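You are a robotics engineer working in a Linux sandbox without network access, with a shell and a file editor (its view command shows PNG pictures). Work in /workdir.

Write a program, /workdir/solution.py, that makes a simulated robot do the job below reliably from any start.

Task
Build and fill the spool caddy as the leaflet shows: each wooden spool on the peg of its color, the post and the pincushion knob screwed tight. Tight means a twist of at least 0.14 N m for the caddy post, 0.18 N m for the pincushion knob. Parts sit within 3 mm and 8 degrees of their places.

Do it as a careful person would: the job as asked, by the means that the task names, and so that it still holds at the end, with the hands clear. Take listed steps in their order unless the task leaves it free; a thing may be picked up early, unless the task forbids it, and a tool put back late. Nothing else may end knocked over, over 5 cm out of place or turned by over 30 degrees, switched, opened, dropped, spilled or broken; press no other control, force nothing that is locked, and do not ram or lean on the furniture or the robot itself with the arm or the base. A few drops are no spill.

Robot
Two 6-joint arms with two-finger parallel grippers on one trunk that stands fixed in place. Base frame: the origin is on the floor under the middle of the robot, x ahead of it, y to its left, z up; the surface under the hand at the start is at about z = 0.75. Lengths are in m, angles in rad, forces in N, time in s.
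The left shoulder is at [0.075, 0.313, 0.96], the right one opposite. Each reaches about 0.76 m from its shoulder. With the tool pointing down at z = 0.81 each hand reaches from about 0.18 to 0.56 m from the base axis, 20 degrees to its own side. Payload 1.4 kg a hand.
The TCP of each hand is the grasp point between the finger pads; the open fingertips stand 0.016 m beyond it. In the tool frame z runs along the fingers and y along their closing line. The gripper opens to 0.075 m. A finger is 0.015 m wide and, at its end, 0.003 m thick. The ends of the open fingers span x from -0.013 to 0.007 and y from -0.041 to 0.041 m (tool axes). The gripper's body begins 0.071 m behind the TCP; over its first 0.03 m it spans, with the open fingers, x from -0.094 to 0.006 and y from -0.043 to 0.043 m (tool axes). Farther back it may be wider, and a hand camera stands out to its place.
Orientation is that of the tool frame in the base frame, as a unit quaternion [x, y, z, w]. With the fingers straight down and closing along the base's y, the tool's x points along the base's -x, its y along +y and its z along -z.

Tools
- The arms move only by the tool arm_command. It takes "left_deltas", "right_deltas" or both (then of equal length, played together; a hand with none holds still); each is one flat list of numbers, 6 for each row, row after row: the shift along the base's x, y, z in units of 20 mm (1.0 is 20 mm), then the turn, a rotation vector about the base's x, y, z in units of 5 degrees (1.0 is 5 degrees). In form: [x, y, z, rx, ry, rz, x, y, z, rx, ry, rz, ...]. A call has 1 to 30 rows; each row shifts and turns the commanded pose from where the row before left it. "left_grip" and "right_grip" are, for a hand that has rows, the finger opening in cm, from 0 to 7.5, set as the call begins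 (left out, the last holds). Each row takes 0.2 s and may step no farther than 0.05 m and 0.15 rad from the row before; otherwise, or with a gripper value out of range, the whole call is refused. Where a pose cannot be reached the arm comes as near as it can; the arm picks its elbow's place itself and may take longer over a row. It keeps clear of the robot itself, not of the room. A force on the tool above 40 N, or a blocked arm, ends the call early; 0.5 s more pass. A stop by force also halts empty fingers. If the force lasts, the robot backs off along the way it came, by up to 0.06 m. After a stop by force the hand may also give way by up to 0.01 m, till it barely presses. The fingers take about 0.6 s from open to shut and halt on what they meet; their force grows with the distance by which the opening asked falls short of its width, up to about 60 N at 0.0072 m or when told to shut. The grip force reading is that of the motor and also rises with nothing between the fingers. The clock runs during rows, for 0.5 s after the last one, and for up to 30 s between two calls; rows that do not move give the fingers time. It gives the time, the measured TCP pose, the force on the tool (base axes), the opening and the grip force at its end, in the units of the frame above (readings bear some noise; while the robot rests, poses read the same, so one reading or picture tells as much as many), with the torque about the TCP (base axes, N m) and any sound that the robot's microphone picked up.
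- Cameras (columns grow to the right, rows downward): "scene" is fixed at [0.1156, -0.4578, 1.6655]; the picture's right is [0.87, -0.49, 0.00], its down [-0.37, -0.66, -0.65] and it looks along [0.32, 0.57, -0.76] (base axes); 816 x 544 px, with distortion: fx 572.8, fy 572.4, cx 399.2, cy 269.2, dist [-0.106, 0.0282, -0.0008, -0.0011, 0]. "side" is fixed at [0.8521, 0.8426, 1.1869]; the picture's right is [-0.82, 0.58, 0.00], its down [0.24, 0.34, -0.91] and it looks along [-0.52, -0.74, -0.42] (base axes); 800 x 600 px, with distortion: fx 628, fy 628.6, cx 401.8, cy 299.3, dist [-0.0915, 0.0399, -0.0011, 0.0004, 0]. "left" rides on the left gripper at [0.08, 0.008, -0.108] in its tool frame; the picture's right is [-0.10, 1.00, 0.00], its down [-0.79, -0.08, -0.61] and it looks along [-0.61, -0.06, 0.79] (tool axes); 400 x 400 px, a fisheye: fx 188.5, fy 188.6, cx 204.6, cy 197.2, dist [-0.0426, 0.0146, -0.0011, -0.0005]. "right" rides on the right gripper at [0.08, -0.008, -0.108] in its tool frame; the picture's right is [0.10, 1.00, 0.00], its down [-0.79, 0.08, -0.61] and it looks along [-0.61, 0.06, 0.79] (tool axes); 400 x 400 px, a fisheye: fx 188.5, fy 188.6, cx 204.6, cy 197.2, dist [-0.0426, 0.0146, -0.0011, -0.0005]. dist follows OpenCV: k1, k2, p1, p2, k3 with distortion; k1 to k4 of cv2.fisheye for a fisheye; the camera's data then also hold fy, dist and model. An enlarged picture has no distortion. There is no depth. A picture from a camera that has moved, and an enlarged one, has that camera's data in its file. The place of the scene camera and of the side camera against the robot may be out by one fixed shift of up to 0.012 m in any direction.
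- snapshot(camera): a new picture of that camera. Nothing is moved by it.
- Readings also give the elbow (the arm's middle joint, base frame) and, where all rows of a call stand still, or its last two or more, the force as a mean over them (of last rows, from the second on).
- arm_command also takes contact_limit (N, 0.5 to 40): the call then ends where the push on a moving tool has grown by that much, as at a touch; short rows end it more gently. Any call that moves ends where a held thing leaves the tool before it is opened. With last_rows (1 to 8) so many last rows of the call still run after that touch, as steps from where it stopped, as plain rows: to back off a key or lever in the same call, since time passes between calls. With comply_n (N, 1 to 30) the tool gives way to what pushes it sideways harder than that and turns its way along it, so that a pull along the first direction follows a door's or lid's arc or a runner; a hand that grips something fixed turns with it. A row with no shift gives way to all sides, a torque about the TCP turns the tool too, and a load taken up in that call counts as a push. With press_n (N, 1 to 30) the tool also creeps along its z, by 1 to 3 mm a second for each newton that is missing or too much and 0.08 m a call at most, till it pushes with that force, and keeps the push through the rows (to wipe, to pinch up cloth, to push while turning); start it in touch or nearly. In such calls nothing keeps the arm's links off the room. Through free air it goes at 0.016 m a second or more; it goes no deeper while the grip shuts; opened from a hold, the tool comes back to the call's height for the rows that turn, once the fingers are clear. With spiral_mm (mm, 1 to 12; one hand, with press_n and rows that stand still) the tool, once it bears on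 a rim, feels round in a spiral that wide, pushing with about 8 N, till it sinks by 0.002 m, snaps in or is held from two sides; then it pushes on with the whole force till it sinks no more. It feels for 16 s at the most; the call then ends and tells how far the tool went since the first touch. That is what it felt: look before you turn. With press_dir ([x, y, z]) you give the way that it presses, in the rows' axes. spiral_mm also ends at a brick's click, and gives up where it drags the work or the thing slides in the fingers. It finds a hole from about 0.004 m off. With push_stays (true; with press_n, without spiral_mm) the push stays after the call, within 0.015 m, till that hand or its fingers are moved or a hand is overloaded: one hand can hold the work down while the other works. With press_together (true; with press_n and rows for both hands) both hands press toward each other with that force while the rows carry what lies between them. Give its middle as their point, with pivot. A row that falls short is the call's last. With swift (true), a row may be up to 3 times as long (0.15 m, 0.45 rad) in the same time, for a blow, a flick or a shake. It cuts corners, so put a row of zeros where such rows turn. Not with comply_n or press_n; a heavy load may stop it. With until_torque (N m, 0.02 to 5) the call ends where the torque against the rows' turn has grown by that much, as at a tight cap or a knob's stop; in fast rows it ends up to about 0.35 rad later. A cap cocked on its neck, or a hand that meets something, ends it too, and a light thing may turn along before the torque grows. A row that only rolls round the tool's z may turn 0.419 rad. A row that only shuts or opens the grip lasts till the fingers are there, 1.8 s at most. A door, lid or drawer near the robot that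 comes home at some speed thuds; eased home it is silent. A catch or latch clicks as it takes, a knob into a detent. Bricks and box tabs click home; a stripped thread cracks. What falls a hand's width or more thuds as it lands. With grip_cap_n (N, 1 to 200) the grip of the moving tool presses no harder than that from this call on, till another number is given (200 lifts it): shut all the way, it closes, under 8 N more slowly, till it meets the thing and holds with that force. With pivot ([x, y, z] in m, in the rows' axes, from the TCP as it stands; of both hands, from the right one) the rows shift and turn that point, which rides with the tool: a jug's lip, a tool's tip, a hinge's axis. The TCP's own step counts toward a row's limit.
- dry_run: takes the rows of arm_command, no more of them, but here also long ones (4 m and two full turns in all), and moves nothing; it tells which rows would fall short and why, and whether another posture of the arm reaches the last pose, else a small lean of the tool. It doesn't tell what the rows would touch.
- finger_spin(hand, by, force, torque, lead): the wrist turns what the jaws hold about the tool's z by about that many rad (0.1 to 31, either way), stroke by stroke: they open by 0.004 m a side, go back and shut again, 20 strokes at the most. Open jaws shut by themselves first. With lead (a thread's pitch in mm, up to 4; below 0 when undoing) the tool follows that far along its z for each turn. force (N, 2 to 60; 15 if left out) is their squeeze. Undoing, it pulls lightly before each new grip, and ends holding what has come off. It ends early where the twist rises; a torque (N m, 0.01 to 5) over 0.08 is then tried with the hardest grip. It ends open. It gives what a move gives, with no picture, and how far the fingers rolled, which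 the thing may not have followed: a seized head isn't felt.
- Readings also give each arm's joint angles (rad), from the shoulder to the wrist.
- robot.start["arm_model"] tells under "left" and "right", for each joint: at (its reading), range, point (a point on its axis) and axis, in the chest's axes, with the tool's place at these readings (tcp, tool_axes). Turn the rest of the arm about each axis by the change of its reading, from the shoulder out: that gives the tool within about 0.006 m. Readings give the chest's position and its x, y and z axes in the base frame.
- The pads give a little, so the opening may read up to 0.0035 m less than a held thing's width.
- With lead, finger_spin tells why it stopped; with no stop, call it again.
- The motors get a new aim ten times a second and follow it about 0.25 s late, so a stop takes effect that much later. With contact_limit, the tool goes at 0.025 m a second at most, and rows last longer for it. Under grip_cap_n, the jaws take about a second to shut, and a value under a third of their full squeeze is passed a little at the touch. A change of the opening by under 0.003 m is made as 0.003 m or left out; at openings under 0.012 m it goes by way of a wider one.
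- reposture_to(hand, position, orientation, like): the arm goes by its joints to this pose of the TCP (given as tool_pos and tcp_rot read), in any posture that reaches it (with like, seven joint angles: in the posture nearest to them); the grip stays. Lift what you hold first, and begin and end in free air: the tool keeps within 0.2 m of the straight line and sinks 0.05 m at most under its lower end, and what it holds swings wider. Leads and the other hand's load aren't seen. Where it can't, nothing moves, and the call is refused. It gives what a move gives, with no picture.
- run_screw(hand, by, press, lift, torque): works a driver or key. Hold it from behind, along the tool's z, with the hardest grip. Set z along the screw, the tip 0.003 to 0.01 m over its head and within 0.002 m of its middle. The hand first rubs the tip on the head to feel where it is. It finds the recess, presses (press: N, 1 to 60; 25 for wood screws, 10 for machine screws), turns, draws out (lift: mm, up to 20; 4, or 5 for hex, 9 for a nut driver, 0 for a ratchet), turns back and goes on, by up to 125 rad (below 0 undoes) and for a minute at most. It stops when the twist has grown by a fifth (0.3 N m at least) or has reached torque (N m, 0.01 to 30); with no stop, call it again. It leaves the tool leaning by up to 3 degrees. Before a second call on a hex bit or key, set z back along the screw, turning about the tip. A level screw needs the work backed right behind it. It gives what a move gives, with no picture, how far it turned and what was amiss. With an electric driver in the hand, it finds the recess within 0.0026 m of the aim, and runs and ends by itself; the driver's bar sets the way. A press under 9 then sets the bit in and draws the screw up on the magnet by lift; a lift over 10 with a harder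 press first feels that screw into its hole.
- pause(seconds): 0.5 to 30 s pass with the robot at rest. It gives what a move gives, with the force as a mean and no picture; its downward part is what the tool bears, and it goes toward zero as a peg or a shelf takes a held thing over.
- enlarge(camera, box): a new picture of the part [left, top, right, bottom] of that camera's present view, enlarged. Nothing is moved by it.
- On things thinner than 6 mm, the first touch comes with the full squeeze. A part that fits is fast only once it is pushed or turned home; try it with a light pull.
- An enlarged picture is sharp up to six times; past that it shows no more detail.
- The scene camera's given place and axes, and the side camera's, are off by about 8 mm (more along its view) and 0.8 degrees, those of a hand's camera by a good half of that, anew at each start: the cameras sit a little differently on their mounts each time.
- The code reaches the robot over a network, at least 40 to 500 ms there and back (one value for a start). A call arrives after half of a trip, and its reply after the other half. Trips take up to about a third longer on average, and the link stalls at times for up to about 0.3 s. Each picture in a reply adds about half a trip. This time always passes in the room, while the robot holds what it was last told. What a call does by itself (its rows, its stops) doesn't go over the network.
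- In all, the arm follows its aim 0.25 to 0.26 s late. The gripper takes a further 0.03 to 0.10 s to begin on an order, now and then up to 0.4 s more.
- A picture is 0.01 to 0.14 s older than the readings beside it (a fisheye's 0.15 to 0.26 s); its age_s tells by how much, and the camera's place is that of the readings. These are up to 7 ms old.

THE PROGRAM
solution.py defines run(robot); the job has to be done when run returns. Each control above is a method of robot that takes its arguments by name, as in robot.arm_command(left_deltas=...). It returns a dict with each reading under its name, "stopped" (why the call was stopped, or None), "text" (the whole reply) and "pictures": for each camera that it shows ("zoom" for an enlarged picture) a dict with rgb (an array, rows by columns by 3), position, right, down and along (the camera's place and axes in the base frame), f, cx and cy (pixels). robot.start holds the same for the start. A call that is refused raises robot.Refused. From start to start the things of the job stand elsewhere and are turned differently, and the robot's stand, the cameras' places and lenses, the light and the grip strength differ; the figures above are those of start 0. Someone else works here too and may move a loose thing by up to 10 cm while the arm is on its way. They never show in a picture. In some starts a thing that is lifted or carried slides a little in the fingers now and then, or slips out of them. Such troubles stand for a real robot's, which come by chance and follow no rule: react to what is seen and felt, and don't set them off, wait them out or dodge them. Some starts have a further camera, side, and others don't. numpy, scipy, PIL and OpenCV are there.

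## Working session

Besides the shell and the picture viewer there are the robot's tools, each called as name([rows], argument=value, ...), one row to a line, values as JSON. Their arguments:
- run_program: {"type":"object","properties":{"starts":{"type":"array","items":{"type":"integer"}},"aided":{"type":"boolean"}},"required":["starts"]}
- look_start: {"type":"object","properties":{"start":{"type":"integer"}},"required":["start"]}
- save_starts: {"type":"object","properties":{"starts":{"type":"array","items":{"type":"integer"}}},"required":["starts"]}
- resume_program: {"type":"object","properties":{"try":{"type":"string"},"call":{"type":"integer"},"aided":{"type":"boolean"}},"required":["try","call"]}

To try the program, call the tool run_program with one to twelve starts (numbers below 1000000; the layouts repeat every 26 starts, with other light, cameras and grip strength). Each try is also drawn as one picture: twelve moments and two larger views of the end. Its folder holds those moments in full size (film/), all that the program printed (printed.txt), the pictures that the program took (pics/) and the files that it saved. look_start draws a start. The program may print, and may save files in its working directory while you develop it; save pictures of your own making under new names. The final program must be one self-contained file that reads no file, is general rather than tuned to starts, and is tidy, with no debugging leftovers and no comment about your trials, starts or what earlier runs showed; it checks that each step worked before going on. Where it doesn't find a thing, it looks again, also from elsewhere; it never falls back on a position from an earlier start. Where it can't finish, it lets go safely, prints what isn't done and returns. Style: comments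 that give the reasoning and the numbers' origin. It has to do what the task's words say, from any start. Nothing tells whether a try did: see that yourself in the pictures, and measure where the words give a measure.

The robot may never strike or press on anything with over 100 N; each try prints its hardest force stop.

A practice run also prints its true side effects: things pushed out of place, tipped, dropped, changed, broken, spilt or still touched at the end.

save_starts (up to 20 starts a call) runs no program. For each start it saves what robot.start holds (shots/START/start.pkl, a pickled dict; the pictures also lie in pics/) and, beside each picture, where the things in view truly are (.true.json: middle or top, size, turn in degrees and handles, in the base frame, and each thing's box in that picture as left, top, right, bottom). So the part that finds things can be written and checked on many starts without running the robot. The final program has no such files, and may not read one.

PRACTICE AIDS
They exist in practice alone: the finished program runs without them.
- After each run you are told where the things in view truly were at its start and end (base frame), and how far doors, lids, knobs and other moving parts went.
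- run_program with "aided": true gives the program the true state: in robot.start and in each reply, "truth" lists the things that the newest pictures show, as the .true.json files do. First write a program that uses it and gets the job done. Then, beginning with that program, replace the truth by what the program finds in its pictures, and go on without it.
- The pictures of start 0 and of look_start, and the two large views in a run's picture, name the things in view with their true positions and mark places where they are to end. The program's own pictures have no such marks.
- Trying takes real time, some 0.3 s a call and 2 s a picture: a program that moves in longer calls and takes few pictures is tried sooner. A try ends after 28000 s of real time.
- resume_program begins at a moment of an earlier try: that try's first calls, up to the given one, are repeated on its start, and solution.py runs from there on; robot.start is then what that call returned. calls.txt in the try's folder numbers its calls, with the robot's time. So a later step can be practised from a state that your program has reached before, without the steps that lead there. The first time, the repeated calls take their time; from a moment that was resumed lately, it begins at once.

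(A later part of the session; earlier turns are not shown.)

run_program(starts=[0,4,13,8,5,11,15,7], aided=true)

```text
start 0: the program ran to its end; ended at 1005 s after 1280 calls; force stops 0; side effects: sc post is still touched; picture: runs/026_start0/film.png
truly, at the start (base frame, m): caddy base middle [0.523, 0.092, 0.775], turned -101.0 degrees; green wooden spool middle [0.516, 0.353, 0.779], turned -168.0 degrees; white wooden spool middle [0.47, 0.315, 0.779], turned 180.0 degrees; red wooden spool middle [0.697, 0.357, 0.77], turned 95.0 degrees; purple wooden spool middle [0.486, 0.437, 0.764], turned 4.0 degrees; yellow wooden spool middle [0.525, 0.298, 0.779], turned -5.0 degrees; blue wooden spool middle [0.638, 0.457, 0.77], turned -156.0 degrees; orange wooden spool middle [0.379, 0.264, 0.77], turned -92.0 degrees; upper caddy tier middle [0.498, -0.105, 0.769], turned -90.0 degrees; pink-wound steel bobbin middle [0.454, -0.234, 0.765], turned -163.0 degrees; pink-wound steel bobbin middle [0.506, -0.221, 0.765], turned -90.0 degrees; pink-wound steel bobbin middle [0.433, -0.338, 0.756], turned 144.0 degrees; brass thimble middle [0.548, -0.241, 0.77], turned 180.0 degrees; caddy post middle [0.612, 0.27, 0.772], turned -32.0 degrees; pincushion knob middle [0.601, -0.133, 0.781], turned 55.0 degrees; spool board middle [0.53, 0.315, 0.754], turned -90.0 degrees
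truly, at the end (base frame, m): caddy base middle [0.452, 0.061, 0.775], turned -110.0 degrees; green wooden spool middle [0.516, 0.353, 0.779], turned -168.0 degrees; white wooden spool middle [0.47, 0.315, 0.779], turned 180.0 degrees; red wooden spool middle [0.697, 0.357, 0.77], turned 95.0 degrees; purple wooden spool middle [0.486, 0.437, 0.764], turned 4.0 degrees; yellow wooden spool middle [0.525, 0.298, 0.779], turned -5.0 degrees; blue wooden spool middle [0.638, 0.457, 0.77], turned -156.0 degrees; orange wooden spool middle [0.379, 0.264, 0.77], turned -92.0 degrees; upper caddy tier middle [0.498, -0.105, 0.769], turned -90.0 degrees; pink-wound steel bobbin middle [0.454, -0.234, 0.765], turned -163.0 degrees; pink-wound steel bobbin middle [0.506, -0.221, 0.765], turned -90.0 degrees; pink-wound steel bobbin middle [0.433, -0.338, 0.756], turned 144.0 degrees; brass thimble middle [0.548, -0.241, 0.77], turned 180.0 degrees; caddy post middle [0.453, 0.061, 0.833], turned 136.0 degrees; pincushion knob middle [0.601, -0.133, 0.781], turned 55.0 degrees; bobbin board middle [0.54, -0.145, 0.758], turned -90.0 degrees
Setback: the caddy base is not where it was.
Setback: the caddy base is not where it was.

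start 4: the program ran to its end; ended at 251 s after 202 calls; force stops 0; side effects: none; picture: runs/026_start4/film.png
truly, at the start (base frame, m): caddy base middle [0.521, 0.018, 0.775], turned -92.0 degrees; green wooden spool middle [0.46, 0.307, 0.779], turned -169.0 degrees; white wooden spool middle [0.472, 0.248, 0.779], turned -169.0 degrees; red wooden spool middle [0.609, 0.278, 0.779], turned 176.0 degrees; purple wooden spool middle [0.519, 0.318, 0.779], turned -169.0 degrees; yellow wooden spool middle [0.531, 0.26, 0.779], turned -169.0 degrees; blue wooden spool middle [0.681, 0.319, 0.77], turned 92.0 degrees; orange wooden spool middle [0.525, 0.471, 0.77], turned 166.0 degrees; upper caddy tier middle [0.498, -0.155, 0.769], turned -90.0 degrees; pink-wound steel bobbin middle [0.442, -0.285, 0.765], turned -82.0 degrees; pink-wound steel bobbin middle [0.51, -0.297, 0.765], turned 20.0 degrees; pink-wound steel bobbin middle [0.3, -0.035, 0.756], turned -26.0 degrees; brass thimble middle [0.588, -0.299, 0.77], turned 146.0 degrees; caddy post middle [0.331, 0.377, 0.764], turned 156.0 degrees; pincushion knob middle [0.768, -0.232, 0.772], turned 23.0 degrees; spool board middle [0.531, 0.26, 0.754], turned -79.0 degrees
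truly, at the end (base frame, m): caddy base middle [0.441, -0.002, 0.775], turned -46.0 degrees; green wooden spool middle [0.461, 0.307, 0.779], turned -168.0 degrees; white wooden spool middle [0.473, 0.248, 0.779], turned -168.0 degrees; red wooden spool middle [0.61, 0.279, 0.779], turned 177.0 degrees; purple wooden spool middle [0.52, 0.319, 0.779], turned -168.0 degrees; yellow wooden spool middle [0.532, 0.26, 0.779], turned -168.0 degrees; blue wooden spool middle [0.681, 0.319, 0.77], turned 92.0 degrees; orange wooden spool middle [0.525, 0.471, 0.77], turned 166.0 degrees; upper caddy tier middle [0.498, -0.155, 0.769], turned -90.0 degrees; pink-wound steel bobbin middle [0.442, -0.285, 0.765], turned -82.0 degrees; pink-wound steel bobbin middle [0.51, -0.297, 0.765], turned 20.0 degrees; pink-wound steel bobbin middle [0.3, -0.035, 0.756], turned -26.0 degrees; brass thimble middle [0.588, -0.299, 0.77], turned 146.0 degrees; caddy post middle [0.441, -0.002, 0.828], turned 171.0 degrees; pincushion knob middle [0.768, -0.232, 0.772], turned 23.0 degrees; bobbin board middle [0.54, -0.195, 0.758], turned -90.0 degrees
Setback: the caddy base is not where it was.
Setback: the caddy base is not where it was.
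Setback: the left arm was stopped: it cannot go on that way.

start 13: the program ran to its end; ended at 659 s after 766 calls; force stops 0; side effects: sc blue is still touched; sc blue does not stay where it was left; picture: runs/026_start13/film.png
truly, at the start (base frame, m): caddy base middle [0.541, 0.189, 0.775], turned -90.0 degrees; green wooden spool middle [0.472, 0.538, 0.764], turned 0.0 degrees; white wooden spool middle [0.469, 0.428, 0.779], turned -28.0 degrees; red wooden spool middle [0.39, 0.297, 0.77], turned -17.0 degrees; purple wooden spool middle [0.532, 0.477, 0.779], turned -178.0 degrees; yellow wooden spool middle [0.533, 0.417, 0.779], turned -178.0 degrees; blue wooden spool middle [0.406, 0.116, 0.77], turned -110.0 degrees; orange wooden spool middle [0.725, 0.485, 0.77], turned -21.0 degrees; upper caddy tier middle [0.562, -0.005, 0.769], turned 118.0 degrees; pink-wound steel bobbin middle [0.511, -0.135, 0.765], turned 70.0 degrees; pink-wound steel bobbin middle [0.463, -0.149, 0.765], turned -77.0 degrees; pink-wound steel bobbin middle [0.37, 0.066, 0.756], turned -76.0 degrees; brass thimble middle [0.514, -0.203, 0.761], turned -179.0 degrees; caddy post middle [0.576, 0.324, 0.771], turned -161.0 degrees; pincushion knob middle [0.752, -0.11, 0.772], turned -59.0 degrees; spool board middle [0.533, 0.417, 0.754], turned -88.0 degrees
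truly, at the end (base frame, m): caddy base middle [0.518, 0.19, 0.775], turned -81.0 degrees; green wooden spool middle [0.472, 0.538, 0.764], turned 0.0 degrees; white wooden spool middle [0.469, 0.428, 0.779], turned -28.0 degrees; red wooden spool middle [0.39, 0.297, 0.77], turned -17.0 degrees; purple wooden spool middle [0.532, 0.477, 0.779], turned -178.0 degrees; yellow wooden spool middle [0.533, 0.417, 0.779], turned -178.0 degrees; blue wooden spool middle [0.575, 0.226, 0.827], turned -57.0 degrees; orange wooden spool middle [0.725, 0.485, 0.77], turned -21.0 degrees; upper caddy tier middle [0.562, -0.005, 0.769], turned 118.0 degrees; pink-wound steel bobbin middle [0.511, -0.135, 0.765], turned 70.0 degrees; pink-wound steel bobbin middle [0.463, -0.149, 0.765], turned -77.0 degrees; pink-wound steel bobbin middle [0.37, 0.066, 0.756], turned -76.0 degrees; brass thimble middle [0.514, -0.203, 0.761], turned -179.0 degrees; caddy post middle [0.576, 0.324, 0.771], turned -161.0 degrees; pincushion knob middle [0.752, -0.11, 0.772], turned -59.0 degrees; spool caddy leaflet middle [0.764, 0.18, 0.883], turned -88.0 degrees

start 8: the program ran to its end; ended at 692 s after 617 calls; force stops 0; side effects: sc orange is still touched; picture: runs/026_start8/film.png
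truly, at the start (base frame, m): caddy base middle [0.552, 0.139, 0.775], turned -90.0 degrees; green wooden spool middle [0.45, 0.426, 0.779], turned 28.0 degrees; white wooden spool middle [0.47, 0.365, 0.779], turned 180.0 degrees; red wooden spool middle [0.358, 0.498, 0.77], turned -51.0 degrees; purple wooden spool middle [0.536, 0.443, 0.779], turned 14.0 degrees; yellow wooden spool middle [0.53, 0.365, 0.779], turned 180.0 degrees; blue wooden spool middle [0.708, 0.378, 0.77], turned -35.0 degrees; orange wooden spool middle [0.613, 0.333, 0.779], turned -136.0 degrees; upper caddy tier middle [0.498, -0.055, 0.769], turned -90.0 degrees; pink-wound steel bobbin middle [0.498, -0.215, 0.76], turned 7.0 degrees; pink-wound steel bobbin middle [0.446, -0.168, 0.765], turned 159.0 degrees; pink-wound steel bobbin middle [0.632, -0.041, 0.765], turned -173.0 degrees; brass thimble middle [0.579, 0.009, 0.77], turned 42.0 degrees; caddy post middle [0.397, 0.282, 0.764], turned 102.0 degrees; pincushion knob middle [0.352, -0.241, 0.772], turned -168.0 degrees; spool board middle [0.53, 0.365, 0.754], turned -90.0 degrees
truly, at the end (base frame, m): caddy base middle [0.529, 0.143, 0.775], turned -104.0 degrees; green wooden spool middle [0.45, 0.426, 0.779], turned 28.0 degrees; white wooden spool middle [0.47, 0.365, 0.779], turned 180.0 degrees; red wooden spool middle [0.358, 0.498, 0.77], turned -51.0 degrees; purple wooden spool middle [0.536, 0.443, 0.779], turned 14.0 degrees; yellow wooden spool middle [0.53, 0.365, 0.779], turned 180.0 degrees; blue wooden spool middle [0.708, 0.378, 0.77], turned -35.0 degrees; orange wooden spool middle [0.478, 0.104, 0.827], turned -153.0 degrees; upper caddy tier middle [0.498, -0.055, 0.769], turned -90.0 degrees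; pink-wound steel bobbin middle [0.498, -0.215, 0.76], turned 7.0 degrees; pink-wound steel bobbin middle [0.446, -0.168, 0.765], turned 159.0 degrees; pink-wound steel bobbin middle [0.632, -0.041, 0.765], turned -173.0 degrees; brass thimble middle [0.579, 0.009, 0.77], turned 42.0 degrees; caddy post middle [0.397, 0.282, 0.764], turned 102.0 degrees; pincushion knob middle [0.352, -0.241, 0.772], turned -168.0 degrees; bobbin board middle [0.54, -0.095, 0.758], turned -90.0 degrees

start 5: the program ran to its end; ended at 712 s after 654 calls; force stops 0; side effects: sc blue is still touched; sc blue does not stay where it was left; picture: runs/026_start5/film.png
truly, at the start (base frame, m): caddy base middle [0.55, 0.078, 0.775], turned -88.0 degrees; green wooden spool middle [0.463, 0.401, 0.779], turned -176.0 degrees; white wooden spool middle [0.47, 0.315, 0.779], turned -180.0 degrees; red wooden spool middle [0.411, 0.248, 0.764], turned -91.0 degrees; purple wooden spool middle [0.532, 0.395, 0.779], turned 12.0 degrees; yellow wooden spool middle [0.521, 0.328, 0.779], turned -142.0 degrees; blue wooden spool middle [0.376, 0.15, 0.77], turned -135.0 degrees; orange wooden spool middle [0.483, 0.482, 0.77], turned -178.0 degrees; upper caddy tier middle [0.498, -0.105, 0.769], turned -90.0 degrees; pink-wound steel bobbin middle [0.479, -0.249, 0.765], turned -79.0 degrees; pink-wound steel bobbin middle [0.515, -0.205, 0.765], turned 180.0 degrees; pink-wound steel bobbin middle [0.624, -0.05, 0.765], turned -145.0 degrees; brass thimble middle [0.697, -0.17, 0.761], turned 1.0 degrees; caddy post middle [0.69, 0.374, 0.764], turned 125.0 degrees; pincushion knob middle [0.564, -0.302, 0.772], turned 157.0 degrees; spool board middle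 [0.53, 0.315, 0.754], turned -90.0 degrees
truly, at the end (base frame, m): caddy base middle [0.529, 0.083, 0.775], turned -77.0 degrees; green wooden spool middle [0.463, 0.401, 0.779], turned -176.0 degrees; white wooden spool middle [0.47, 0.315, 0.779], turned -180.0 degrees; red wooden spool middle [0.411, 0.248, 0.764], turned -91.0 degrees; purple wooden spool middle [0.532, 0.395, 0.779], turned 12.0 degrees; yellow wooden spool middle [0.521, 0.328, 0.779], turned -142.0 degrees; blue wooden spool middle [0.582, 0.122, 0.827], turned -132.0 degrees; orange wooden spool middle [0.483, 0.482, 0.77], turned -178.0 degrees; upper caddy tier middle [0.498, -0.105, 0.769], turned -90.0 degrees; pink-wound steel bobbin middle [0.479, -0.249, 0.765], turned -79.0 degrees; pink-wound steel bobbin middle [0.515, -0.205, 0.765], turned 180.0 degrees; pink-wound steel bobbin middle [0.624, -0.05, 0.765], turned -145.0 degrees; brass thimble middle [0.697, -0.17, 0.761], turned 1.0 degrees; caddy post middle [0.69, 0.374, 0.764], turned 125.0 degrees; pincushion knob middle [0.564, -0.302, 0.772], turned 157.0 degrees; spool caddy leaflet middle [0.76, 0.09, 0.883], turned -90.0 degrees

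start 11: the program ran to its end; ended at 759 s after 739 calls; force stops 0; side effects: sc tier is still touched; sc tier does not stay where it was left; picture: runs/026_start11/film.png
truly, at the start (base frame, m): caddy base middle [0.527, 0.042, 0.775], turned -84.0 degrees; green wooden spool middle [0.458, 0.332, 0.779], turned -179.0 degrees; white wooden spool middle [0.459, 0.272, 0.779], turned -179.0 degrees; red wooden spool middle [0.593, 0.202, 0.779], turned 133.0 degrees; purple wooden spool middle [0.518, 0.333, 0.779], turned -179.0 degrees; yellow wooden spool middle [0.519, 0.273, 0.779], turned -179.0 degrees; blue wooden spool middle [0.338, 0.216, 0.77], turned -57.0 degrees; orange wooden spool middle [0.463, 0.18, 0.779], turned 31.0 degrees; upper caddy tier middle [0.498, -0.155, 0.769], turned -90.0 degrees; pink-wound steel bobbin middle [0.441, -0.233, 0.765], turned -8.0 degrees; pink-wound steel bobbin middle [0.522, -0.241, 0.765], turned -162.0 degrees; pink-wound steel bobbin middle [0.433, -0.362, 0.756], turned 152.0 degrees; brass thimble middle [0.522, -0.33, 0.761], turned -81.0 degrees; caddy post middle [0.379, 0.098, 0.764], turned -115.0 degrees; pincushion knob middle [0.591, -0.359, 0.772], turned -172.0 degrees; spool board middle [0.519, 0.273, 0.754], turned -89.0 degrees
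truly, at the end (base frame, m): caddy base middle [0.519, 0.045, 0.775], turned 156.0 degrees; green wooden spool middle [0.458, 0.332, 0.779], turned -179.0 degrees; white wooden spool middle [0.459, 0.272, 0.779], turned -179.0 degrees; red wooden spool middle [0.593, 0.202, 0.779], turned 133.0 degrees; purple wooden spool middle [0.518, 0.333, 0.779], turned -179.0 degrees; yellow wooden spool middle [0.519, 0.273, 0.779], turned -179.0 degrees; blue wooden spool middle [0.338, 0.216, 0.77], turned -57.0 degrees; orange wooden spool middle [0.463, 0.18, 0.779], turned 31.0 degrees; upper caddy tier middle [0.52, 0.046, 0.896], turned -116.0 degrees; pink-wound steel bobbin middle [0.441, -0.233, 0.765], turned -8.0 degrees; pink-wound steel bobbin middle [0.522, -0.241, 0.765], turned -162.0 degrees; pink-wound steel bobbin middle [0.433, -0.362, 0.756], turned 152.0 degrees; brass thimble middle [0.522, -0.33, 0.761], turned -81.0 degrees; caddy post middle [0.519, 0.045, 0.825], turned 129.0 degrees; pincushion knob middle [0.591, -0.359, 0.772], turned -172.0 degrees; spool caddy leaflet middle [0.761, 0.033, 0.883], turned -90.0 degrees

start 15: the program ran to its end; ended at 816 s after 591 calls; force stops 0; side effects: sc tier is still touched; picture: runs/026_start15/film.png
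truly, at the start (base frame, m): caddy base middle [0.517, 0.115, 0.775], turned -89.0 degrees; green wooden spool middle [0.518, 0.453, 0.779], turned -14.0 degrees; white wooden spool middle [0.47, 0.356, 0.779], turned -39.0 degrees; red wooden spool middle [0.59, 0.409, 0.779], turned 97.0 degrees; purple wooden spool middle [0.458, 0.447, 0.779], turned -92.0 degrees; yellow wooden spool middle [0.53, 0.365, 0.779], turned -180.0 degrees; blue wooden spool middle [0.478, 0.287, 0.779], turned 74.0 degrees; orange wooden spool middle [0.656, 0.348, 0.764], turned -88.0 degrees; upper caddy tier middle [0.507, -0.065, 0.769], turned 96.0 degrees; pink-wound steel bobbin middle [0.465, -0.155, 0.765], turned -180.0 degrees; pink-wound steel bobbin middle [0.525, -0.166, 0.765], turned 43.0 degrees; pink-wound steel bobbin middle [0.611, -0.118, 0.765], turned -127.0 degrees; brass thimble middle [0.359, -0.227, 0.761], turned 111.0 degrees; caddy post middle [0.602, 0.473, 0.771], turned 55.0 degrees; pincushion knob middle [0.706, -0.18, 0.772], turned -123.0 degrees; spool board middle [0.53, 0.365, 0.754], turned -90.0 degrees
truly, at the end (base frame, m): caddy base middle [0.51, 0.114, 0.775], turned 148.0 degrees; green wooden spool middle [0.518, 0.453, 0.779], turned -14.0 degrees; white wooden spool middle [0.47, 0.356, 0.779], turned -39.0 degrees; red wooden spool middle [0.59, 0.409, 0.779], turned 97.0 degrees; purple wooden spool middle [0.458, 0.447, 0.779], turned -92.0 degrees; yellow wooden spool middle [0.53, 0.365, 0.779], turned 180.0 degrees; blue wooden spool middle [0.478, 0.287, 0.779], turned 74.0 degrees; orange wooden spool middle [0.656, 0.348, 0.764], turned -88.0 degrees; upper caddy tier middle [0.508, 0.112, 0.895], turned 152.0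 degrees; pink-wound steel bobbin middle [0.465, -0.155, 0.765], turned 180.0 degrees; pink-wound steel bobbin middle [0.525, -0.166, 0.765], turned 43.0 degrees; pink-wound steel bobbin middle [0.611, -0.118, 0.765], turned -127.0 degrees; brass thimble middle [0.359, -0.227, 0.761], turned 111.0 degrees; caddy post middle [0.51, 0.114, 0.825], turned 109.0 degrees; pincushion knob middle [0.706, -0.18, 0.772], turned -123.0 degrees; bobbin board middle [0.54, -0.095, 0.758], turned -90.0 degrees

start 7: the program ran to its end; ended at 957 s after 690 calls; force stops 0; side effects: sc tier is still touched; picture: runs/026_start7/film.png
truly, at the start (base frame, m): caddy base middle [0.522, 0.18, 0.775], turned -8.0 degrees; green wooden spool middle [0.47, 0.475, 0.779], turned 180.0 degrees; white wooden spool middle [0.456, 0.422, 0.779], turned 65.0 degrees; red wooden spool middle [0.441, 0.339, 0.779], turned 49.0 degrees; purple wooden spool middle [0.53, 0.475, 0.779], turned 180.0 degrees; yellow wooden spool middle [0.519, 0.394, 0.779], turned -140.0 degrees; blue wooden spool middle [0.506, 0.338, 0.779], turned -73.0 degrees; orange wooden spool middle [0.284, 0.422, 0.77], turned 84.0 degrees; upper caddy tier middle [0.498, -0.005, 0.769], turned -90.0 degrees; pink-wound steel bobbin middle [0.458, -0.13, 0.765], turned -22.0 degrees; pink-wound steel bobbin middle [0.515, -0.105, 0.765], turned -180.0 degrees; pink-wound steel bobbin middle [0.55, -0.163, 0.76], turned 177.0 degrees; brass thimble middle [0.306, 0.21, 0.761], turned -53.0 degrees; caddy post middle [0.594, 0.449, 0.773], turned -105.0 degrees; pincushion knob middle [0.694, -0.149, 0.772], turned -153.0 degrees; spool board middle [0.53, 0.415, 0.754], turned -90.0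 degrees
truly, at the end (base frame, m): caddy base middle [0.485, 0.186, 0.775], turned -123.0 degrees; green wooden spool middle [0.47, 0.475, 0.779], turned -180.0 degrees; white wooden spool middle [0.456, 0.422, 0.779], turned 65.0 degrees; red wooden spool middle [0.441, 0.339, 0.779], turned 49.0 degrees; purple wooden spool middle [0.53, 0.475, 0.779], turned -180.0 degrees; yellow wooden spool middle [0.519, 0.394, 0.779], turned -140.0 degrees; blue wooden spool middle [0.506, 0.338, 0.779], turned -73.0 degrees; orange wooden spool middle [0.284, 0.422, 0.77], turned 84.0 degrees; upper caddy tier middle [0.485, 0.188, 0.897], turned -120.0 degrees; pink-wound steel bobbin middle [0.458, -0.13, 0.765], turned -22.0 degrees; pink-wound steel bobbin middle [0.515, -0.105, 0.765], turned 180.0 degrees; pink-wound steel bobbin middle [0.55, -0.163, 0.76], turned 177.0 degrees; brass thimble middle [0.306, 0.21, 0.761], turned -53.0 degrees; caddy post middle [0.485, 0.186, 0.825], turned 99.0 degrees; pincushion knob middle [0.694, -0.149, 0.772], turned -153.0 degrees; spool board middle [0.53, 0.415, 0.754], turned -90.0 degrees
Setback: the caddy post does not sit right.
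Setback: the caddy base is not where it was.
```

```bash
cd /workdir && ls && wc -l src/*.py && cat dev/x12.py
```

```text
bak
build.py
cal.pkl
cal2.pkl
cal3.pkl
cal4.pkl
cmds.py
colours.pkl
colours.py
dev
dump.py
edit.py
ev.py
exp
fake.py
fingcal.py
l1.txt
l2.txt
lab.py
lab2.py
lay.py
leaf.py
leaf2.py
lib.py
mont.py
partcal.py
partcal2.py
partobs.pkl
pics
pics.py
replay.py
rp.py
runs
shapecal.py
shapefit.py
shots
show.py
solution.py
src
start0
state_cal4.pkl
stiff.py
sy
t1.py
t10.py
t11.py
t12.py
t13.py
t14.py
t15.py
t16.py
t17.py
t18.py
t19.py
t2.py
t20.py
t21.py
t22.py
t23.py
t24.py
t25.py
t3.py
t4.py
t5.py
t6.py
t7.py
t8.py
t9.py
v
views.py
   123 src/10_geometry.py
   205 src/20_shapes.py
   196 src/30_vision.py
   182 src/35_finding.py
   237 src/40_arm.py
    42 src/45_calibration.py
   115 src/50_rig.py
   157 src/55_world.py
   325 src/60_planning.py
   258 src/65_lookout.py
   333 src/70_job.py
  2173 total
# peck experiment: how far off may a bore be, with and without a dithered press?
_DATA = []
_MODE = {}
def _peck(self, step):
    part, seat, grasp, arm = step.part, step.seat, step.grasp, step.grasp.arm
    rng = np.random.default_rng(int(abs(arm.q[0]) * 1e5)); t0 = self.rig.robot.clock
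    def gauge():
        T, held = self.lookout.gauge(arm, part, seat, grasp.held)
        if T is None: raise Enough()
        grasp.held = held; move = misplacement(part, T, shift(z=seat.peg) @ seat.pose)
        return nudged(arm.tool @ held, move * [1, 1, 1, 1, 1, 0])
    for k in range(40):
        if self.rig.robot.clock - t0 > _MODE['time']: break
        tip = self.line_up(step); target = pose(np.eye(3), tip); T = arm.tool @ grasp.held
        out = unit((tip - arm.mount) * [1, 1, 0]); R = np.array([out, np.cross(UP, out), UP])
        a = rng.uniform(0, 2 * np.pi); aim = rng.uniform(0, 1.3) * MM * np.array([np.cos(a), np.sin(a), 0]) @ R
        effect, slant = arm.motion(arm.now, grasp.foot), arm.slant(grasp.foot); lift = np.eye(6)[1] / effect[1, 2]
        rates = np.c_[(effect[:, :3] - effect[:, 2:3] * slant)[:, :2], 0.012 * effect[:, 3:5]]
        rec = dict(part=part.kind.name, arm=arm.name, slant=R @ slant, jogs=[], way0=arm.way, q=arm.q, aim=R @ aim)
        tool0 = arm.tool
        for tries in range(5):
            off = grasp.foot - tip - aim; miss = (off - off[2] * slant)[:2]
            change = arm.trim(np.r_[miss, 0.012 * between(tool0, arm.tool)[3:5]], rates)
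            height = off[2] + change @ effect[:, 2]
            if length(miss) < 0.35 * MM and height < 6 * MM or not change.any() and height < 6 * MM: break
            change = change + lift * (4 * MM - height) * (abs(height - 4 * MM) > 2 * MM)
            q0, w0 = arm.q, arm.way; self.rig.jog(arm, change); rec['jogs'].append((change, arm.q - q0, w0))
        def stage(name):
            nonlocal tip
            q, way = arm.q, arm.way; reck = R @ (grasp.foot - tip); h0 = grasp.held; b0 = seat.pose[:3, 3]
            tgt = gauge(); tip = tgt[:3, 3]
            rec[name] = dict(reck=reck, true=R @ (grasp.foot - tip), q=q, q1=arm.q, way=way, swing=between(h0, grasp.held), base=R @ (seat.pose[:3, 3] - b0), lean=R @ between(tgt, arm.tool @ grasp.held)[3:], F=arm.force)
            return rec[name]['true'][2]
        stage('pre')
        self.rig.jog(arm, lift * ((tip - grasp.foot)[2] - _MODE['depth']), 2)
        if stage('touch') > -2 * MM:
            J = arm.motion(arm.now, grasp.foot)[:, :3]; forces = [(0, 0, -3.5)] + [(1.3 * np.cos(b), 1.3 * np.sin(b), -3.5) for b in np.repeat(np.arange(4) * np.pi / 2, 2) + np.pi] + [(0, 0, -3.5)] * 2
            dq = np.array(forces) @ R @ J.T / STIFFNESS
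            self.rig.fumble(arm, list(arm.q + dq + lead(arm.q, np.array([0, 1, 1, 0.5, 0, 0])))); self.rig.jog(arm, np.zeros(6))
            stage('bear')
        f = lambda v: ' '.join('%.1f' % x for x in v * 1000)
        say('PECK', k, 'jogs', len(rec['jogs']), *['| %s %s / %s' % (n, f(rec[n]['reck']), f(rec[n]['true'])) for n in ('pre', 'touch', 'bear') if n in rec])
        _DATA.append(rec); pickle.dump(_DATA, open('pecks.pkl', 'wb'))
        up = nudged(arm.tool @ grasp.held, np.r_[tip + GAP * slant - grasp.foot, -R.T @ rec['bear' if 'bear' in rec else 'touch']['lean']]) @ inverse(grasp.held)
        self.rig.arrive(arm, arm.solve(up), arm.line(shift(z=(tip - grasp.foot)[2] + 0.004) @ arm.tool, 0.04))
    raise Enough()
_put_on = Job.put_on
Job.put_on = lambda s, step: _peck(s, step) if step.part is _MODE['part'](s.world) else _put_on(s, step)
def _ready_for(w, part):
    if 'part' not in _MODE:
        k = {0.2352: 0, 0.2623: 0, 0.2374: 1, 0.2085: 1, 0.2969: 1, 0.3026: 2, 0.2317: 2, 0.1881: 2}.get(_N['job'].rig.robot.start['left_tool_pos'][0], 0); _MODE.update(k=k, time=[480, 480, 380][k], depth=0.005)
        spool = min(w.parts[1:8], key=lambda p: tilt_of(p.T) + length(p.middle - w.base.middle) if p.T is not None else 9)
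        _MODE['part'] = lambda w: [w.post, spool, w.tier][k]; say('MODE', k)
    return part is _MODE['part'](w) or _MODE['k'] == 2 and part is w.post
World.ready_for = _ready_for
MAX_SETBACKS, MAX_CLOCK = 3, 1000
```

```bash
cd /workdir && cat src/40_arm.py src/50_rig.py
```

```text
# ---------------------------------------------------------------------------------------------
# The arms. Lengths are those of robot.start["arm_model"]. Joints are counted alike for both
# arms: yaw, three pitches, wrist yaw and roll, all zero with the upper arm upright and the
# forearm and fingers pointing ahead.
# ---------------------------------------------------------------------------------------------

SHOULDER_OUT, UPPER_ARM, FOREARM, WRIST_LINK = 0.02, 0.264, (0.245, 0.06), 0.0741
WRIST_TO_TOOL = shift(x=0.1662, z=-0.044) @ turn(1, np.pi / 2)
# The arm's ranges less a margin. The elbow stays 18 degrees short of straight: near full
# stretch the robot's own solver hunts, and the hand wanders by centimetres.
JOINT_LOW = np.array([-1.9, -1.45, -1.02, -1.47, -1.35, -1.98])
JOINT_HIGH = np.array([1.9, 1.98, 1.35, 1.47, 1.35, 1.98])
# Friction and play make a joint stop short, by an amount that repeats only if it always arrives
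# slowly and from the same side. So exact moves begin at this offset from their goal: about 13 mm
# above it, with the sideways shifts of shoulder and wrist cancelling.
LEAD_IN = np.array([0.012, -0.028, -0.012, 0.032, -0.03, 0.024])
# Commands less readings at rest (rad): a joint droops by DROOP for each N m of load, and friction stops it
# short by FRICTION, and by DRAG more for each N m. Eased along, it goes in jerks of JERK.
DROOP, FRICTION = np.array([0, 0.3, 0.95, 1, 9, 0]) * 1e-3, np.array([6.5, 8.4, 5, 10.3, 11.4, 11.5]) * 1e-3
DRAG, JERK = np.array([0, 1.46, 2, 7.8, 11, 0]) * 1e-3, np.array([3, 5, 6, 13, 7, 10]) * 1e-3

# The motors act as springs (N m/rad); with these figures the force read is the force asked, to 2 N.
STIFFNESS = np.array([80.0, 80.0, 80.0, 10.0, 10.0, 10.0])
# How far the links give for each N m and half the play of each gear (rad), as calibration usually finds them.
USUAL_SAG, USUAL_PLAY = np.array([0, 0.75, 1.4, 5.5, 7.0, 0]) * 1e-3, np.array([3.0, 1.3, 0.4, 0.7, 1.9, 1.0]) * 1e-3
PAD = shift(z=0.010)        # the middle of what the pads bear on, in the tool frame
WIDEST = 0.075


def hand_balls(opening):
    """The hand as balls (x, y, z, radius) in the tool frame, in clusters of eight.

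    Fingers follow their outline; body and camera are as the task gives them.
    """
    z, across, outer = grid([16, 12, 7, 2, -4, -12, -21, -32, -44, -57, -69], np.linspace(0, 1, 4), [0, 1])
    flare = np.interp(z, [-57, -20.9, 12.15, 16], [-93, -34.7, -8.9, 3])
    thickness = np.interp(z, [-57, -40.9, -12.4, 14.1, 16], [24, 19.4, 7.8, 3, 2])
    fingers = both_fingers(np.c_[6 + across * (flare - 6), outer * thickness, z] * MM, opening)
    fingers = np.c_[np.vstack(fingers), np.tile(np.clip(0.06 * (2 - z), 0, 4), 2) * MM]
    z, around = grid([-95, -135], np.arange(8) * np.pi / 4)
    body = np.c_[-44 + 28 * np.cos(around), 28 * np.sin(around), z, 24 + 0 * z]
    camera_and_wrist = [(80, 0, -110, 17), (60, 0, -112, 12), (42, 0, -112, 12), (24, 0, -112, 12),
                        (-44, 0, -166, 45), (-44, 0, -190, 45), (-44, 0, -215, 45), (-44, 0, -240, 45)]
    return np.r_[fingers, np.r_[body, camera_and_wrist] * MM]


def links(q, mount):
    """Frames of the six joints, then the tool's pose."""
    q = np.moveaxis(q, -1, 0)
    steps = (turn(2, q[0]), shift(x=SHOULDER_OUT) @ turn(1, q[1]), shift(z=UPPER_ARM) @ turn(1, q[2]),
             shift(x=FOREARM[0], z=FOREARM[1]) @ turn(1, q[3]), shift(x=WRIST_LINK) @ turn(2, q[4]),
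             turn(0, q[5]), WRIST_TO_TOOL)
    frames = [pose(position=mount)]
    for step in steps:
        frames.append(frames[-1] @ step)
    return frames[1:]


def joints_for(T, mount):
    """Joints that put the tool at T with the elbow up; a straight elbow where T is out of reach."""
    wrist = T @ inverse(WRIST_TO_TOOL)
    x, y, z = np.moveaxis(wrist[..., :3, 3] - mount, -1, 0)
    yaw = np.arctan2(y, x)
    wrist = turn(2, -yaw) @ wrist
    side, pitch = np.arcsin(np.clip(wrist[..., 1, 0], -1, 1)), np.arctan2(-wrist[..., 2, 0], wrist[..., 0, 0])
    wrist = turn(2, -side) @ turn(1, -pitch) @ wrist
    x, z = np.hypot(x, y) - SHOULDER_OUT - WRIST_LINK * np.cos(pitch), z + WRIST_LINK * np.sin(pitch)
    span, forearm = np.hypot(x, z), np.hypot(*FOREARM)
    shoulder = np.arctan2(x, z) - np.arccos(np.clip((span ** 2 + UPPER_ARM ** 2 - forearm ** 2) / (2 * span * UPPER_ARM), -1, 1))
    both = np.arctan2(FOREARM[1], FOREARM[0]) - np.arctan2(z - UPPER_ARM * np.cos(shoulder), x - UPPER_ARM * np.sin(shoulder))
    return np.stack([yaw, shoulder, both - shoulder, wrap(pitch - both), side,
                     np.arctan2(wrist[..., 2, 1], wrist[..., 1, 1])], -1)


def gravity_load(q):
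    """Torque of the arm's weight on each joint (N m), from rough masses; only its trend matters."""
    frames = links(q, np.zeros(3))
    places = [frame[..., :3, 3] for frame in frames]
    lumps = [(1.47, (places[1] + places[2]) / 2), (0.98, (places[2] + places[3]) / 2), (0.47, (places[3] + places[4]) / 2),
             (0.4, places[4]), (0.7, carry(frames[6], np.array([[-0.03, 0, -0.09]]))[..., 0, :])]
    load = np.zeros(np.shape(q))
    for joint, axis in ((1, 1), (2, 1), (3, 1), (4, 2), (5, 0)):
        moment = sum(mass * np.cross(place - places[joint], -9.81 * UP) for mass, place in lumps[joint - 1:])
        load[..., joint] = (moment * frames[joint][..., :3, axis]).sum(-1)
    return load


def lead(q, way):
    """How far a command has to be ahead of the joints q to move them this way (1 or -1), or to leave them at ease (0)."""
    load = gravity_load(q)
    return way * (FRICTION + DRAG * np.abs(load)) - DROOP * load


def camera_pose(picture):
    axes = np.array([picture['right'], picture['down'], picture['along']], float).T
    return pose(Rotation.from_matrix(axes).as_matrix(), picture['position'])


class Arm:
    """One arm: what its motors read, how its links truly stand, and what it was last told.

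    A joint truly stands at reading + offset + sag * load - play * way, where way, from -1 to 1, tells
    which flank of the gear bears. The whole arm stands a little askew. Calibration finds these figures.
    """

    def __init__(self, name, start):
        self.name, self.side = name, 1 if name == 'left' else -1
        self.mount = np.array([0.06, 0.3 * self.side, 0.96])
        self.offset, self.sag, self.play, self.askew = np.zeros(6), USUAL_SAG, USUAL_PLAY, np.eye(4)
        self.way = np.ones(6)
        self.note(start)
        self.told, self.goal = self.read(self.q), self.q
        self.camera_read = inverse(self.told) @ camera_pose(start['pictures'][name])
        self.camera = self.camera_read      # its true place on the hand, once that is measured
        self.grip = self.opening
        # At home the hand is drawn back and high, out of the other's way, and its camera overlooks the table.
        home = pose(position=self.mount) @ turn(2, 0.45 * self.side) @ shift(0.24, 0, 0.08)
        self.home = joints_for(home @ tool_facing(-0.9 * self.side, 28 * DEG), self.mount)

    def note(self, reply):
        rotation = Rotation.from_quat(reply[self.name + '_tcp_rot']).as_matrix()
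        self.q = joints_for(pose(rotation, reply[self.name + '_tool_pos']), self.mount)
        self.opening, self.force, self.moment = (np.array(reply[self.name + key]) for key in ('_opening', '_force', '_moment'))

    def read(self, q):
        return links(q, self.mount)[-1]

    def bent(self, q):
        return q + self.offset + self.sag * gravity_load(q)

    def true(self, q):
        return self.askew @ self.read(self.bent(q))

    @property
    def now(self):
        """The reading with the play taken out: what goals are given in."""
        return self.q - self.play * self.way

    @property
    def tool(self):
        return self.true(self.now)

    @property
    def holding(self):
        """Whether something keeps the fingers from where they were told to go."""
        return self.opening > self.grip + 0.0025

    def solve(self, T):
        q = joints_for(inverse(self.askew) @ T, self.mount) - self.offset
        return q - self.sag * gravity_load(q)

    def margin(self, q):
        """How far (rad) the tightest joint is inside its range."""
        return np.minimum(q - JOINT_LOW, JOINT_HIGH - q).min(-1)

    def motion(self, q, point):
        """How a point that rides with the tool shifts and turns for each joint (6 joints x 6)."""
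        rider = inverse(self.true(q)) @ pose(position=point)
        return between(self.true(q) @ rider, self.true(q + 1e-4 * np.eye(6)) @ rider) / 1e-4

    def slant(self, point):
        """The way that a riding point takes when the shoulder alone lifts it, for each metre of height."""
        way = self.motion(self.now, point)[1, :3]
        return way / way[2]

    def share(self, point, step, exact):
        """Changes of the joints that come nearest to this step of a riding point, each part as exact as given."""
        effect = self.motion(self.now, point).T / exact[:, None]
        return np.linalg.solve(effect.T @ effect + np.eye(6) / 0.04 ** 2, effect.T @ (step / exact))

    def pressing(self, goals, point, force):
        """These goals, overdrawn so that the springs press straight down at point with this force."""
        return np.array([q - force * self.motion(q, point)[:, 2] / STIFFNESS for q in goals])

    def hulls(self):
        """Convex pieces that hold the arm as it stands, fingers first."""
        frames = self.askew @ np.array(links(self.bent(self.now), self.mount))
        root = np.array([(7, 27, -59), (7, 20, -71), (7, 0, -71), (-96, 0, -71), (-96, 0, -57), (-96, 20, -57)]) * MM
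        pieces = [carry(frames[6], finger) for finger in both_fingers(np.r_[FINGER, root], self.opening)]
        around = np.arange(16) * np.pi / 4
        body = np.c_[-0.044 + 0.052 * np.cos(around), 0.052 * np.sin(around), np.repeat([-0.071, -0.19], 8)]
        camera = np.r_[ball(self.camera[:3, 3], 0.025), ball(-0.11 * UP, 0.015)]
        joints = [ball(frame[:3, 3], 0.065) for frame in frames[[0, 2, 3, 4]]]
        return pieces + [np.r_[a, b] for a, b in zip(joints, joints[1:])] + [carry(frames[6], body), carry(frames[6], camera)]

    def line(self, T, speed=0.08, start=None):
        """Goals, one a row (0.2 s), that take the tool straight to T."""
        begin = self.true(self.goal) if start is None else start
        step = between(begin, T)
        count = int(max(length(step[:3]) / speed, length(step[3:]) / (5 * speed)) / 0.2) + 1
        return self.solve(nudged(begin, np.arange(1, count + 1)[:, None] / count * step))

    def sweep(self, q, start=None):
        """Goals that take the joints evenly to q, at the pace that a row allows."""
        begin = self.goal if start is None else start
        tools = self.read(np.linspace(begin, q, 21))
        steps = between(tools[:-1], tools[1:])
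        count = int(20 * max(length(steps[:, :3]).max() / 0.036, length(steps[:, 3:]).max() / 0.115)) + 1
        return np.linspace(begin, q, count + 1)[1:]

    def led(self, goals):
        """Joint commands for these goals: each joint is led by its friction and play."""
        path = np.vstack([self.goal, goals])
        commands, self.way = [], np.where(self.way < 0, -1.0, 1.0)
        for i, q in enumerate(goals):
            # A joint is turned round only for a motion that is worth it.
            ahead = path[i + 1:i + 6] - path[i]
            back = ((q - path[i]) * self.way < 0) & ((ahead * self.way).min(0) < -0.001)
            self.way = np.where(back, -self.way, self.way)
            commands.append(q + self.way * self.play + lead(q, self.way))
        self.goal = goals[-1]
        return commands

    def rows(self, commands):
        """The rows of arm_command that lead through these joint commands, from the last one on."""
        rows = []
        for T in self.read(np.array(commands)):
            step = between(self.told, T)
            count = int(max(length(step[:3]) / 0.049, length(step[3:]) / 0.147)) + 1
            # The robot rounds each row to four places; unless that is allowed for, its command drifts off ours.
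            rows += [np.round(step / count, 4)] * count
            self.told = nudged(self.told, count * rows[-1])
        return np.array(rows) / np.repeat([0.02, 5 * DEG], 3)

    def trim(self, miss, rates):
        """The change of one or two joints that takes most off a miss; rates tell what each joint does to it."""
        best = miss @ miss, np.zeros(6)
        for joints in combinations_with_replacement((0, 2, 3, 4, 5), 2):
            free = np.isin(np.arange(6), joints)
            change = -np.linalg.pinv(rates.T * free) @ miss
            change = free * np.sign(change) * np.maximum(np.abs(change), 0.7 * JERK)
            # Jerks scatter the outcome, and so does the play of a joint that is turned round.
            left = np.r_[miss + change @ rates, free * (0.3 * JERK + 0.5 * self.play * (change * self.way < 0)) * length(rates)]
            best = min(best, (left @ left, change), key=lambda option: option[0])
        return best[1]



# ---------------------------------------------------------------------------------------------
# The robot as a whole: moving and taking pictures.
# ---------------------------------------------------------------------------------------------

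def raw_pixels(lens, slopes):
    """Where rays with these slopes (x/z, y/z) fall in a camera's own, distorted picture."""
    r = np.maximum(length(slopes), 1e-9)[:, None]
    k = lens.get('dist', np.zeros(2))
    angle = np.arctan(r) if lens.get('model') == 'fisheye' else np.minimum(r, 1.2)
    return slopes / r * angle * (1 + k[0] * angle ** 2 + k[1] * angle ** 4) * lens['f'] + [lens['cx'], lens['cy']]


class Rig:
    def __init__(self, robot):
        self.robot = robot
        self.arms = [Arm(name, robot.start) for name in ('left', 'right')]
        self.lenses = robot.start['pictures']
        self.fixed = {name: camera_pose(lens) for name, lens in self.lenses.items() if name in ('scene', 'side')}
        self.cameras = [name for name in ('scene', 'left', 'right', 'side') if name in self.lenses]

    def call(self, tool, **arguments):
        try:
            reply = getattr(self.robot, tool)(**arguments)
        except self.robot.Refused as refusal:
            raise Trouble(f'{tool} was refused: {refusal}') from refusal
        for arm in self.arms:
            arm.note(reply)
        return reply

    def send(self, arm, commands, grip=None):
        rows = arm.rows(commands)
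        if grip is not None:
            arm.grip = float(np.clip(grip, 0, WIDEST))
        for part in np.array_split(rows, (len(rows) + 29) // 30):
            order = {arm.name + '_deltas': part.ravel().tolist()}
            if grip is not None:
                order[arm.name + '_grip'], grip = 100 * arm.grip, None
            reply = self.call('arm_command', **order)
            if reply['stopped'] or 'out of reach' in reply['text']:
                self.regain(arm)
                raise Trouble(f"the {arm.name} arm was stopped: {reply['stopped'] or 'it cannot go on that way'}")

    def move(self, arm, goals=None, grip=None, settle=2):
        """Runs the arm through these goals and rests for settle rows; grip is the opening (m) from the start on."""
        commands = arm.led(np.array([arm.goal] if goals is None else goals))
        self.send(arm, commands + commands[-1:] * settle, grip)

    def jog(self, arm, change, rows=1):
        """Moves only the joints that are to change. All are left at ease, so that friction holds them."""
        way = np.sign(change)
        goal = arm.q + change + (way - arm.way) * np.abs(way) * arm.play
        pushes = np.linspace(goal - change, goal, rows + 1)[1:] + lead(goal, way)
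        self.fumble(arm, [*pushes, pushes[-1], pushes[-1], goal + lead(goal, 0)])

    def fumble(self, arm, commands):
        """Sends commands that move the joints so little that only the readings tell how the gears then bear."""
        before = arm.q
        self.send(arm, commands)
        arm.way = np.clip(arm.way + (arm.q - before) / np.maximum(arm.play, 1e-4), -1, 1)
        arm.goal = arm.now

    def regain(self, arm):
        """Rows count from the last command, which is unknown after a stop; so give a known one."""
        arm.goal, arm.told = arm.now, shift(z=0.005) @ arm.read(arm.q)
        self.call('reposture_to', hand=arm.name, position=arm.told[:3, 3].tolist(),
                  orientation=Rotation.from_matrix(arm.told[:3, :3]).as_quat().tolist())

    def arrive(self, arm, q, before=(), grip=None):
        """Goes through the goals in before and comes to rest at q, by the lead-in."""
        via = q + LEAD_IN
        self.move(arm, [*before, *arm.sweep(via, before[-1] if len(before) else None), via, *np.linspace(via, q, 4)[1:]], grip)

    def cameras_from(self, arm):
        """All cameras, this arm's first."""
        return sorted(self.cameras, key=lambda name: name != arm.name)

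    def camera(self, name):
        return self.fixed[name] if name in self.fixed else next(arm.tool @ arm.camera for arm in self.arms if arm.name == name)

    def enlarge(self, name, T, points):
        """An enlarged picture that holds these points, from the camera now at T."""
        local = carry(inverse(T), points)
        slopes = np.clip(local[:, :2] / np.maximum(local[:, 2:], 0.02), -1.3, 1.3)
        (x0, y0), (x1, y1) = slopes.min(0), slopes.max(0)
        corners = raw_pixels(self.lenses[name], np.array([(x0, y0), (x0, y1), (x1, y0), (x1, y1)]))
        size = np.array(self.lenses[name]['rgb'].shape[1::-1])
        low = np.clip([corners[:2, 0].max(), corners[::2, 1].max()], 0, size)
        high = np.clip([corners[2:, 0].min(), corners[1::2, 1].min()], 0, size)
        half = np.maximum(high - low, size / 5.5) / 2       # past six times a picture only gets blurred
        middle = np.clip((low + high) / 2, half, size - half)
        box = [int(round(edge)) for edge in np.r_[middle - half, middle + half]]
        return self.robot.enlarge(camera=name, box=box)['pictures']['zoom']

    def look(self, name, points):
        """An enlarged view of these points."""
        picture = self.enlarge(name, self.camera(name), points)
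        for arm in self.arms:
            if arm.name == name:
                # The picture's pose is a finer and later reading of the joints than the last reply.
                arm.q = joints_for(camera_pose(picture) @ inverse(arm.camera_read), arm.mount)
        return self.masked(name, picture, points.mean(0))

    def masked(self, name, picture, point):
        """A view from the camera as it now stands, with the arms masked where they are in front of point."""
        view = View(picture, self.camera(name))
        for arm in self.arms:
            for piece in arm.hulls()[:2] if arm.name == name else arm.hulls():
                depths = (piece - view.eye) @ view.T[:3, 2]
                if arm.name == name:
                    view.cover(piece, 3)
                elif depths.min() > 0.02 and length(piece - view.eye).min() < length(point - view.eye):
                    view.cover(piece, int(2 * MM * view.scale(point)) + 1)
        return view
```

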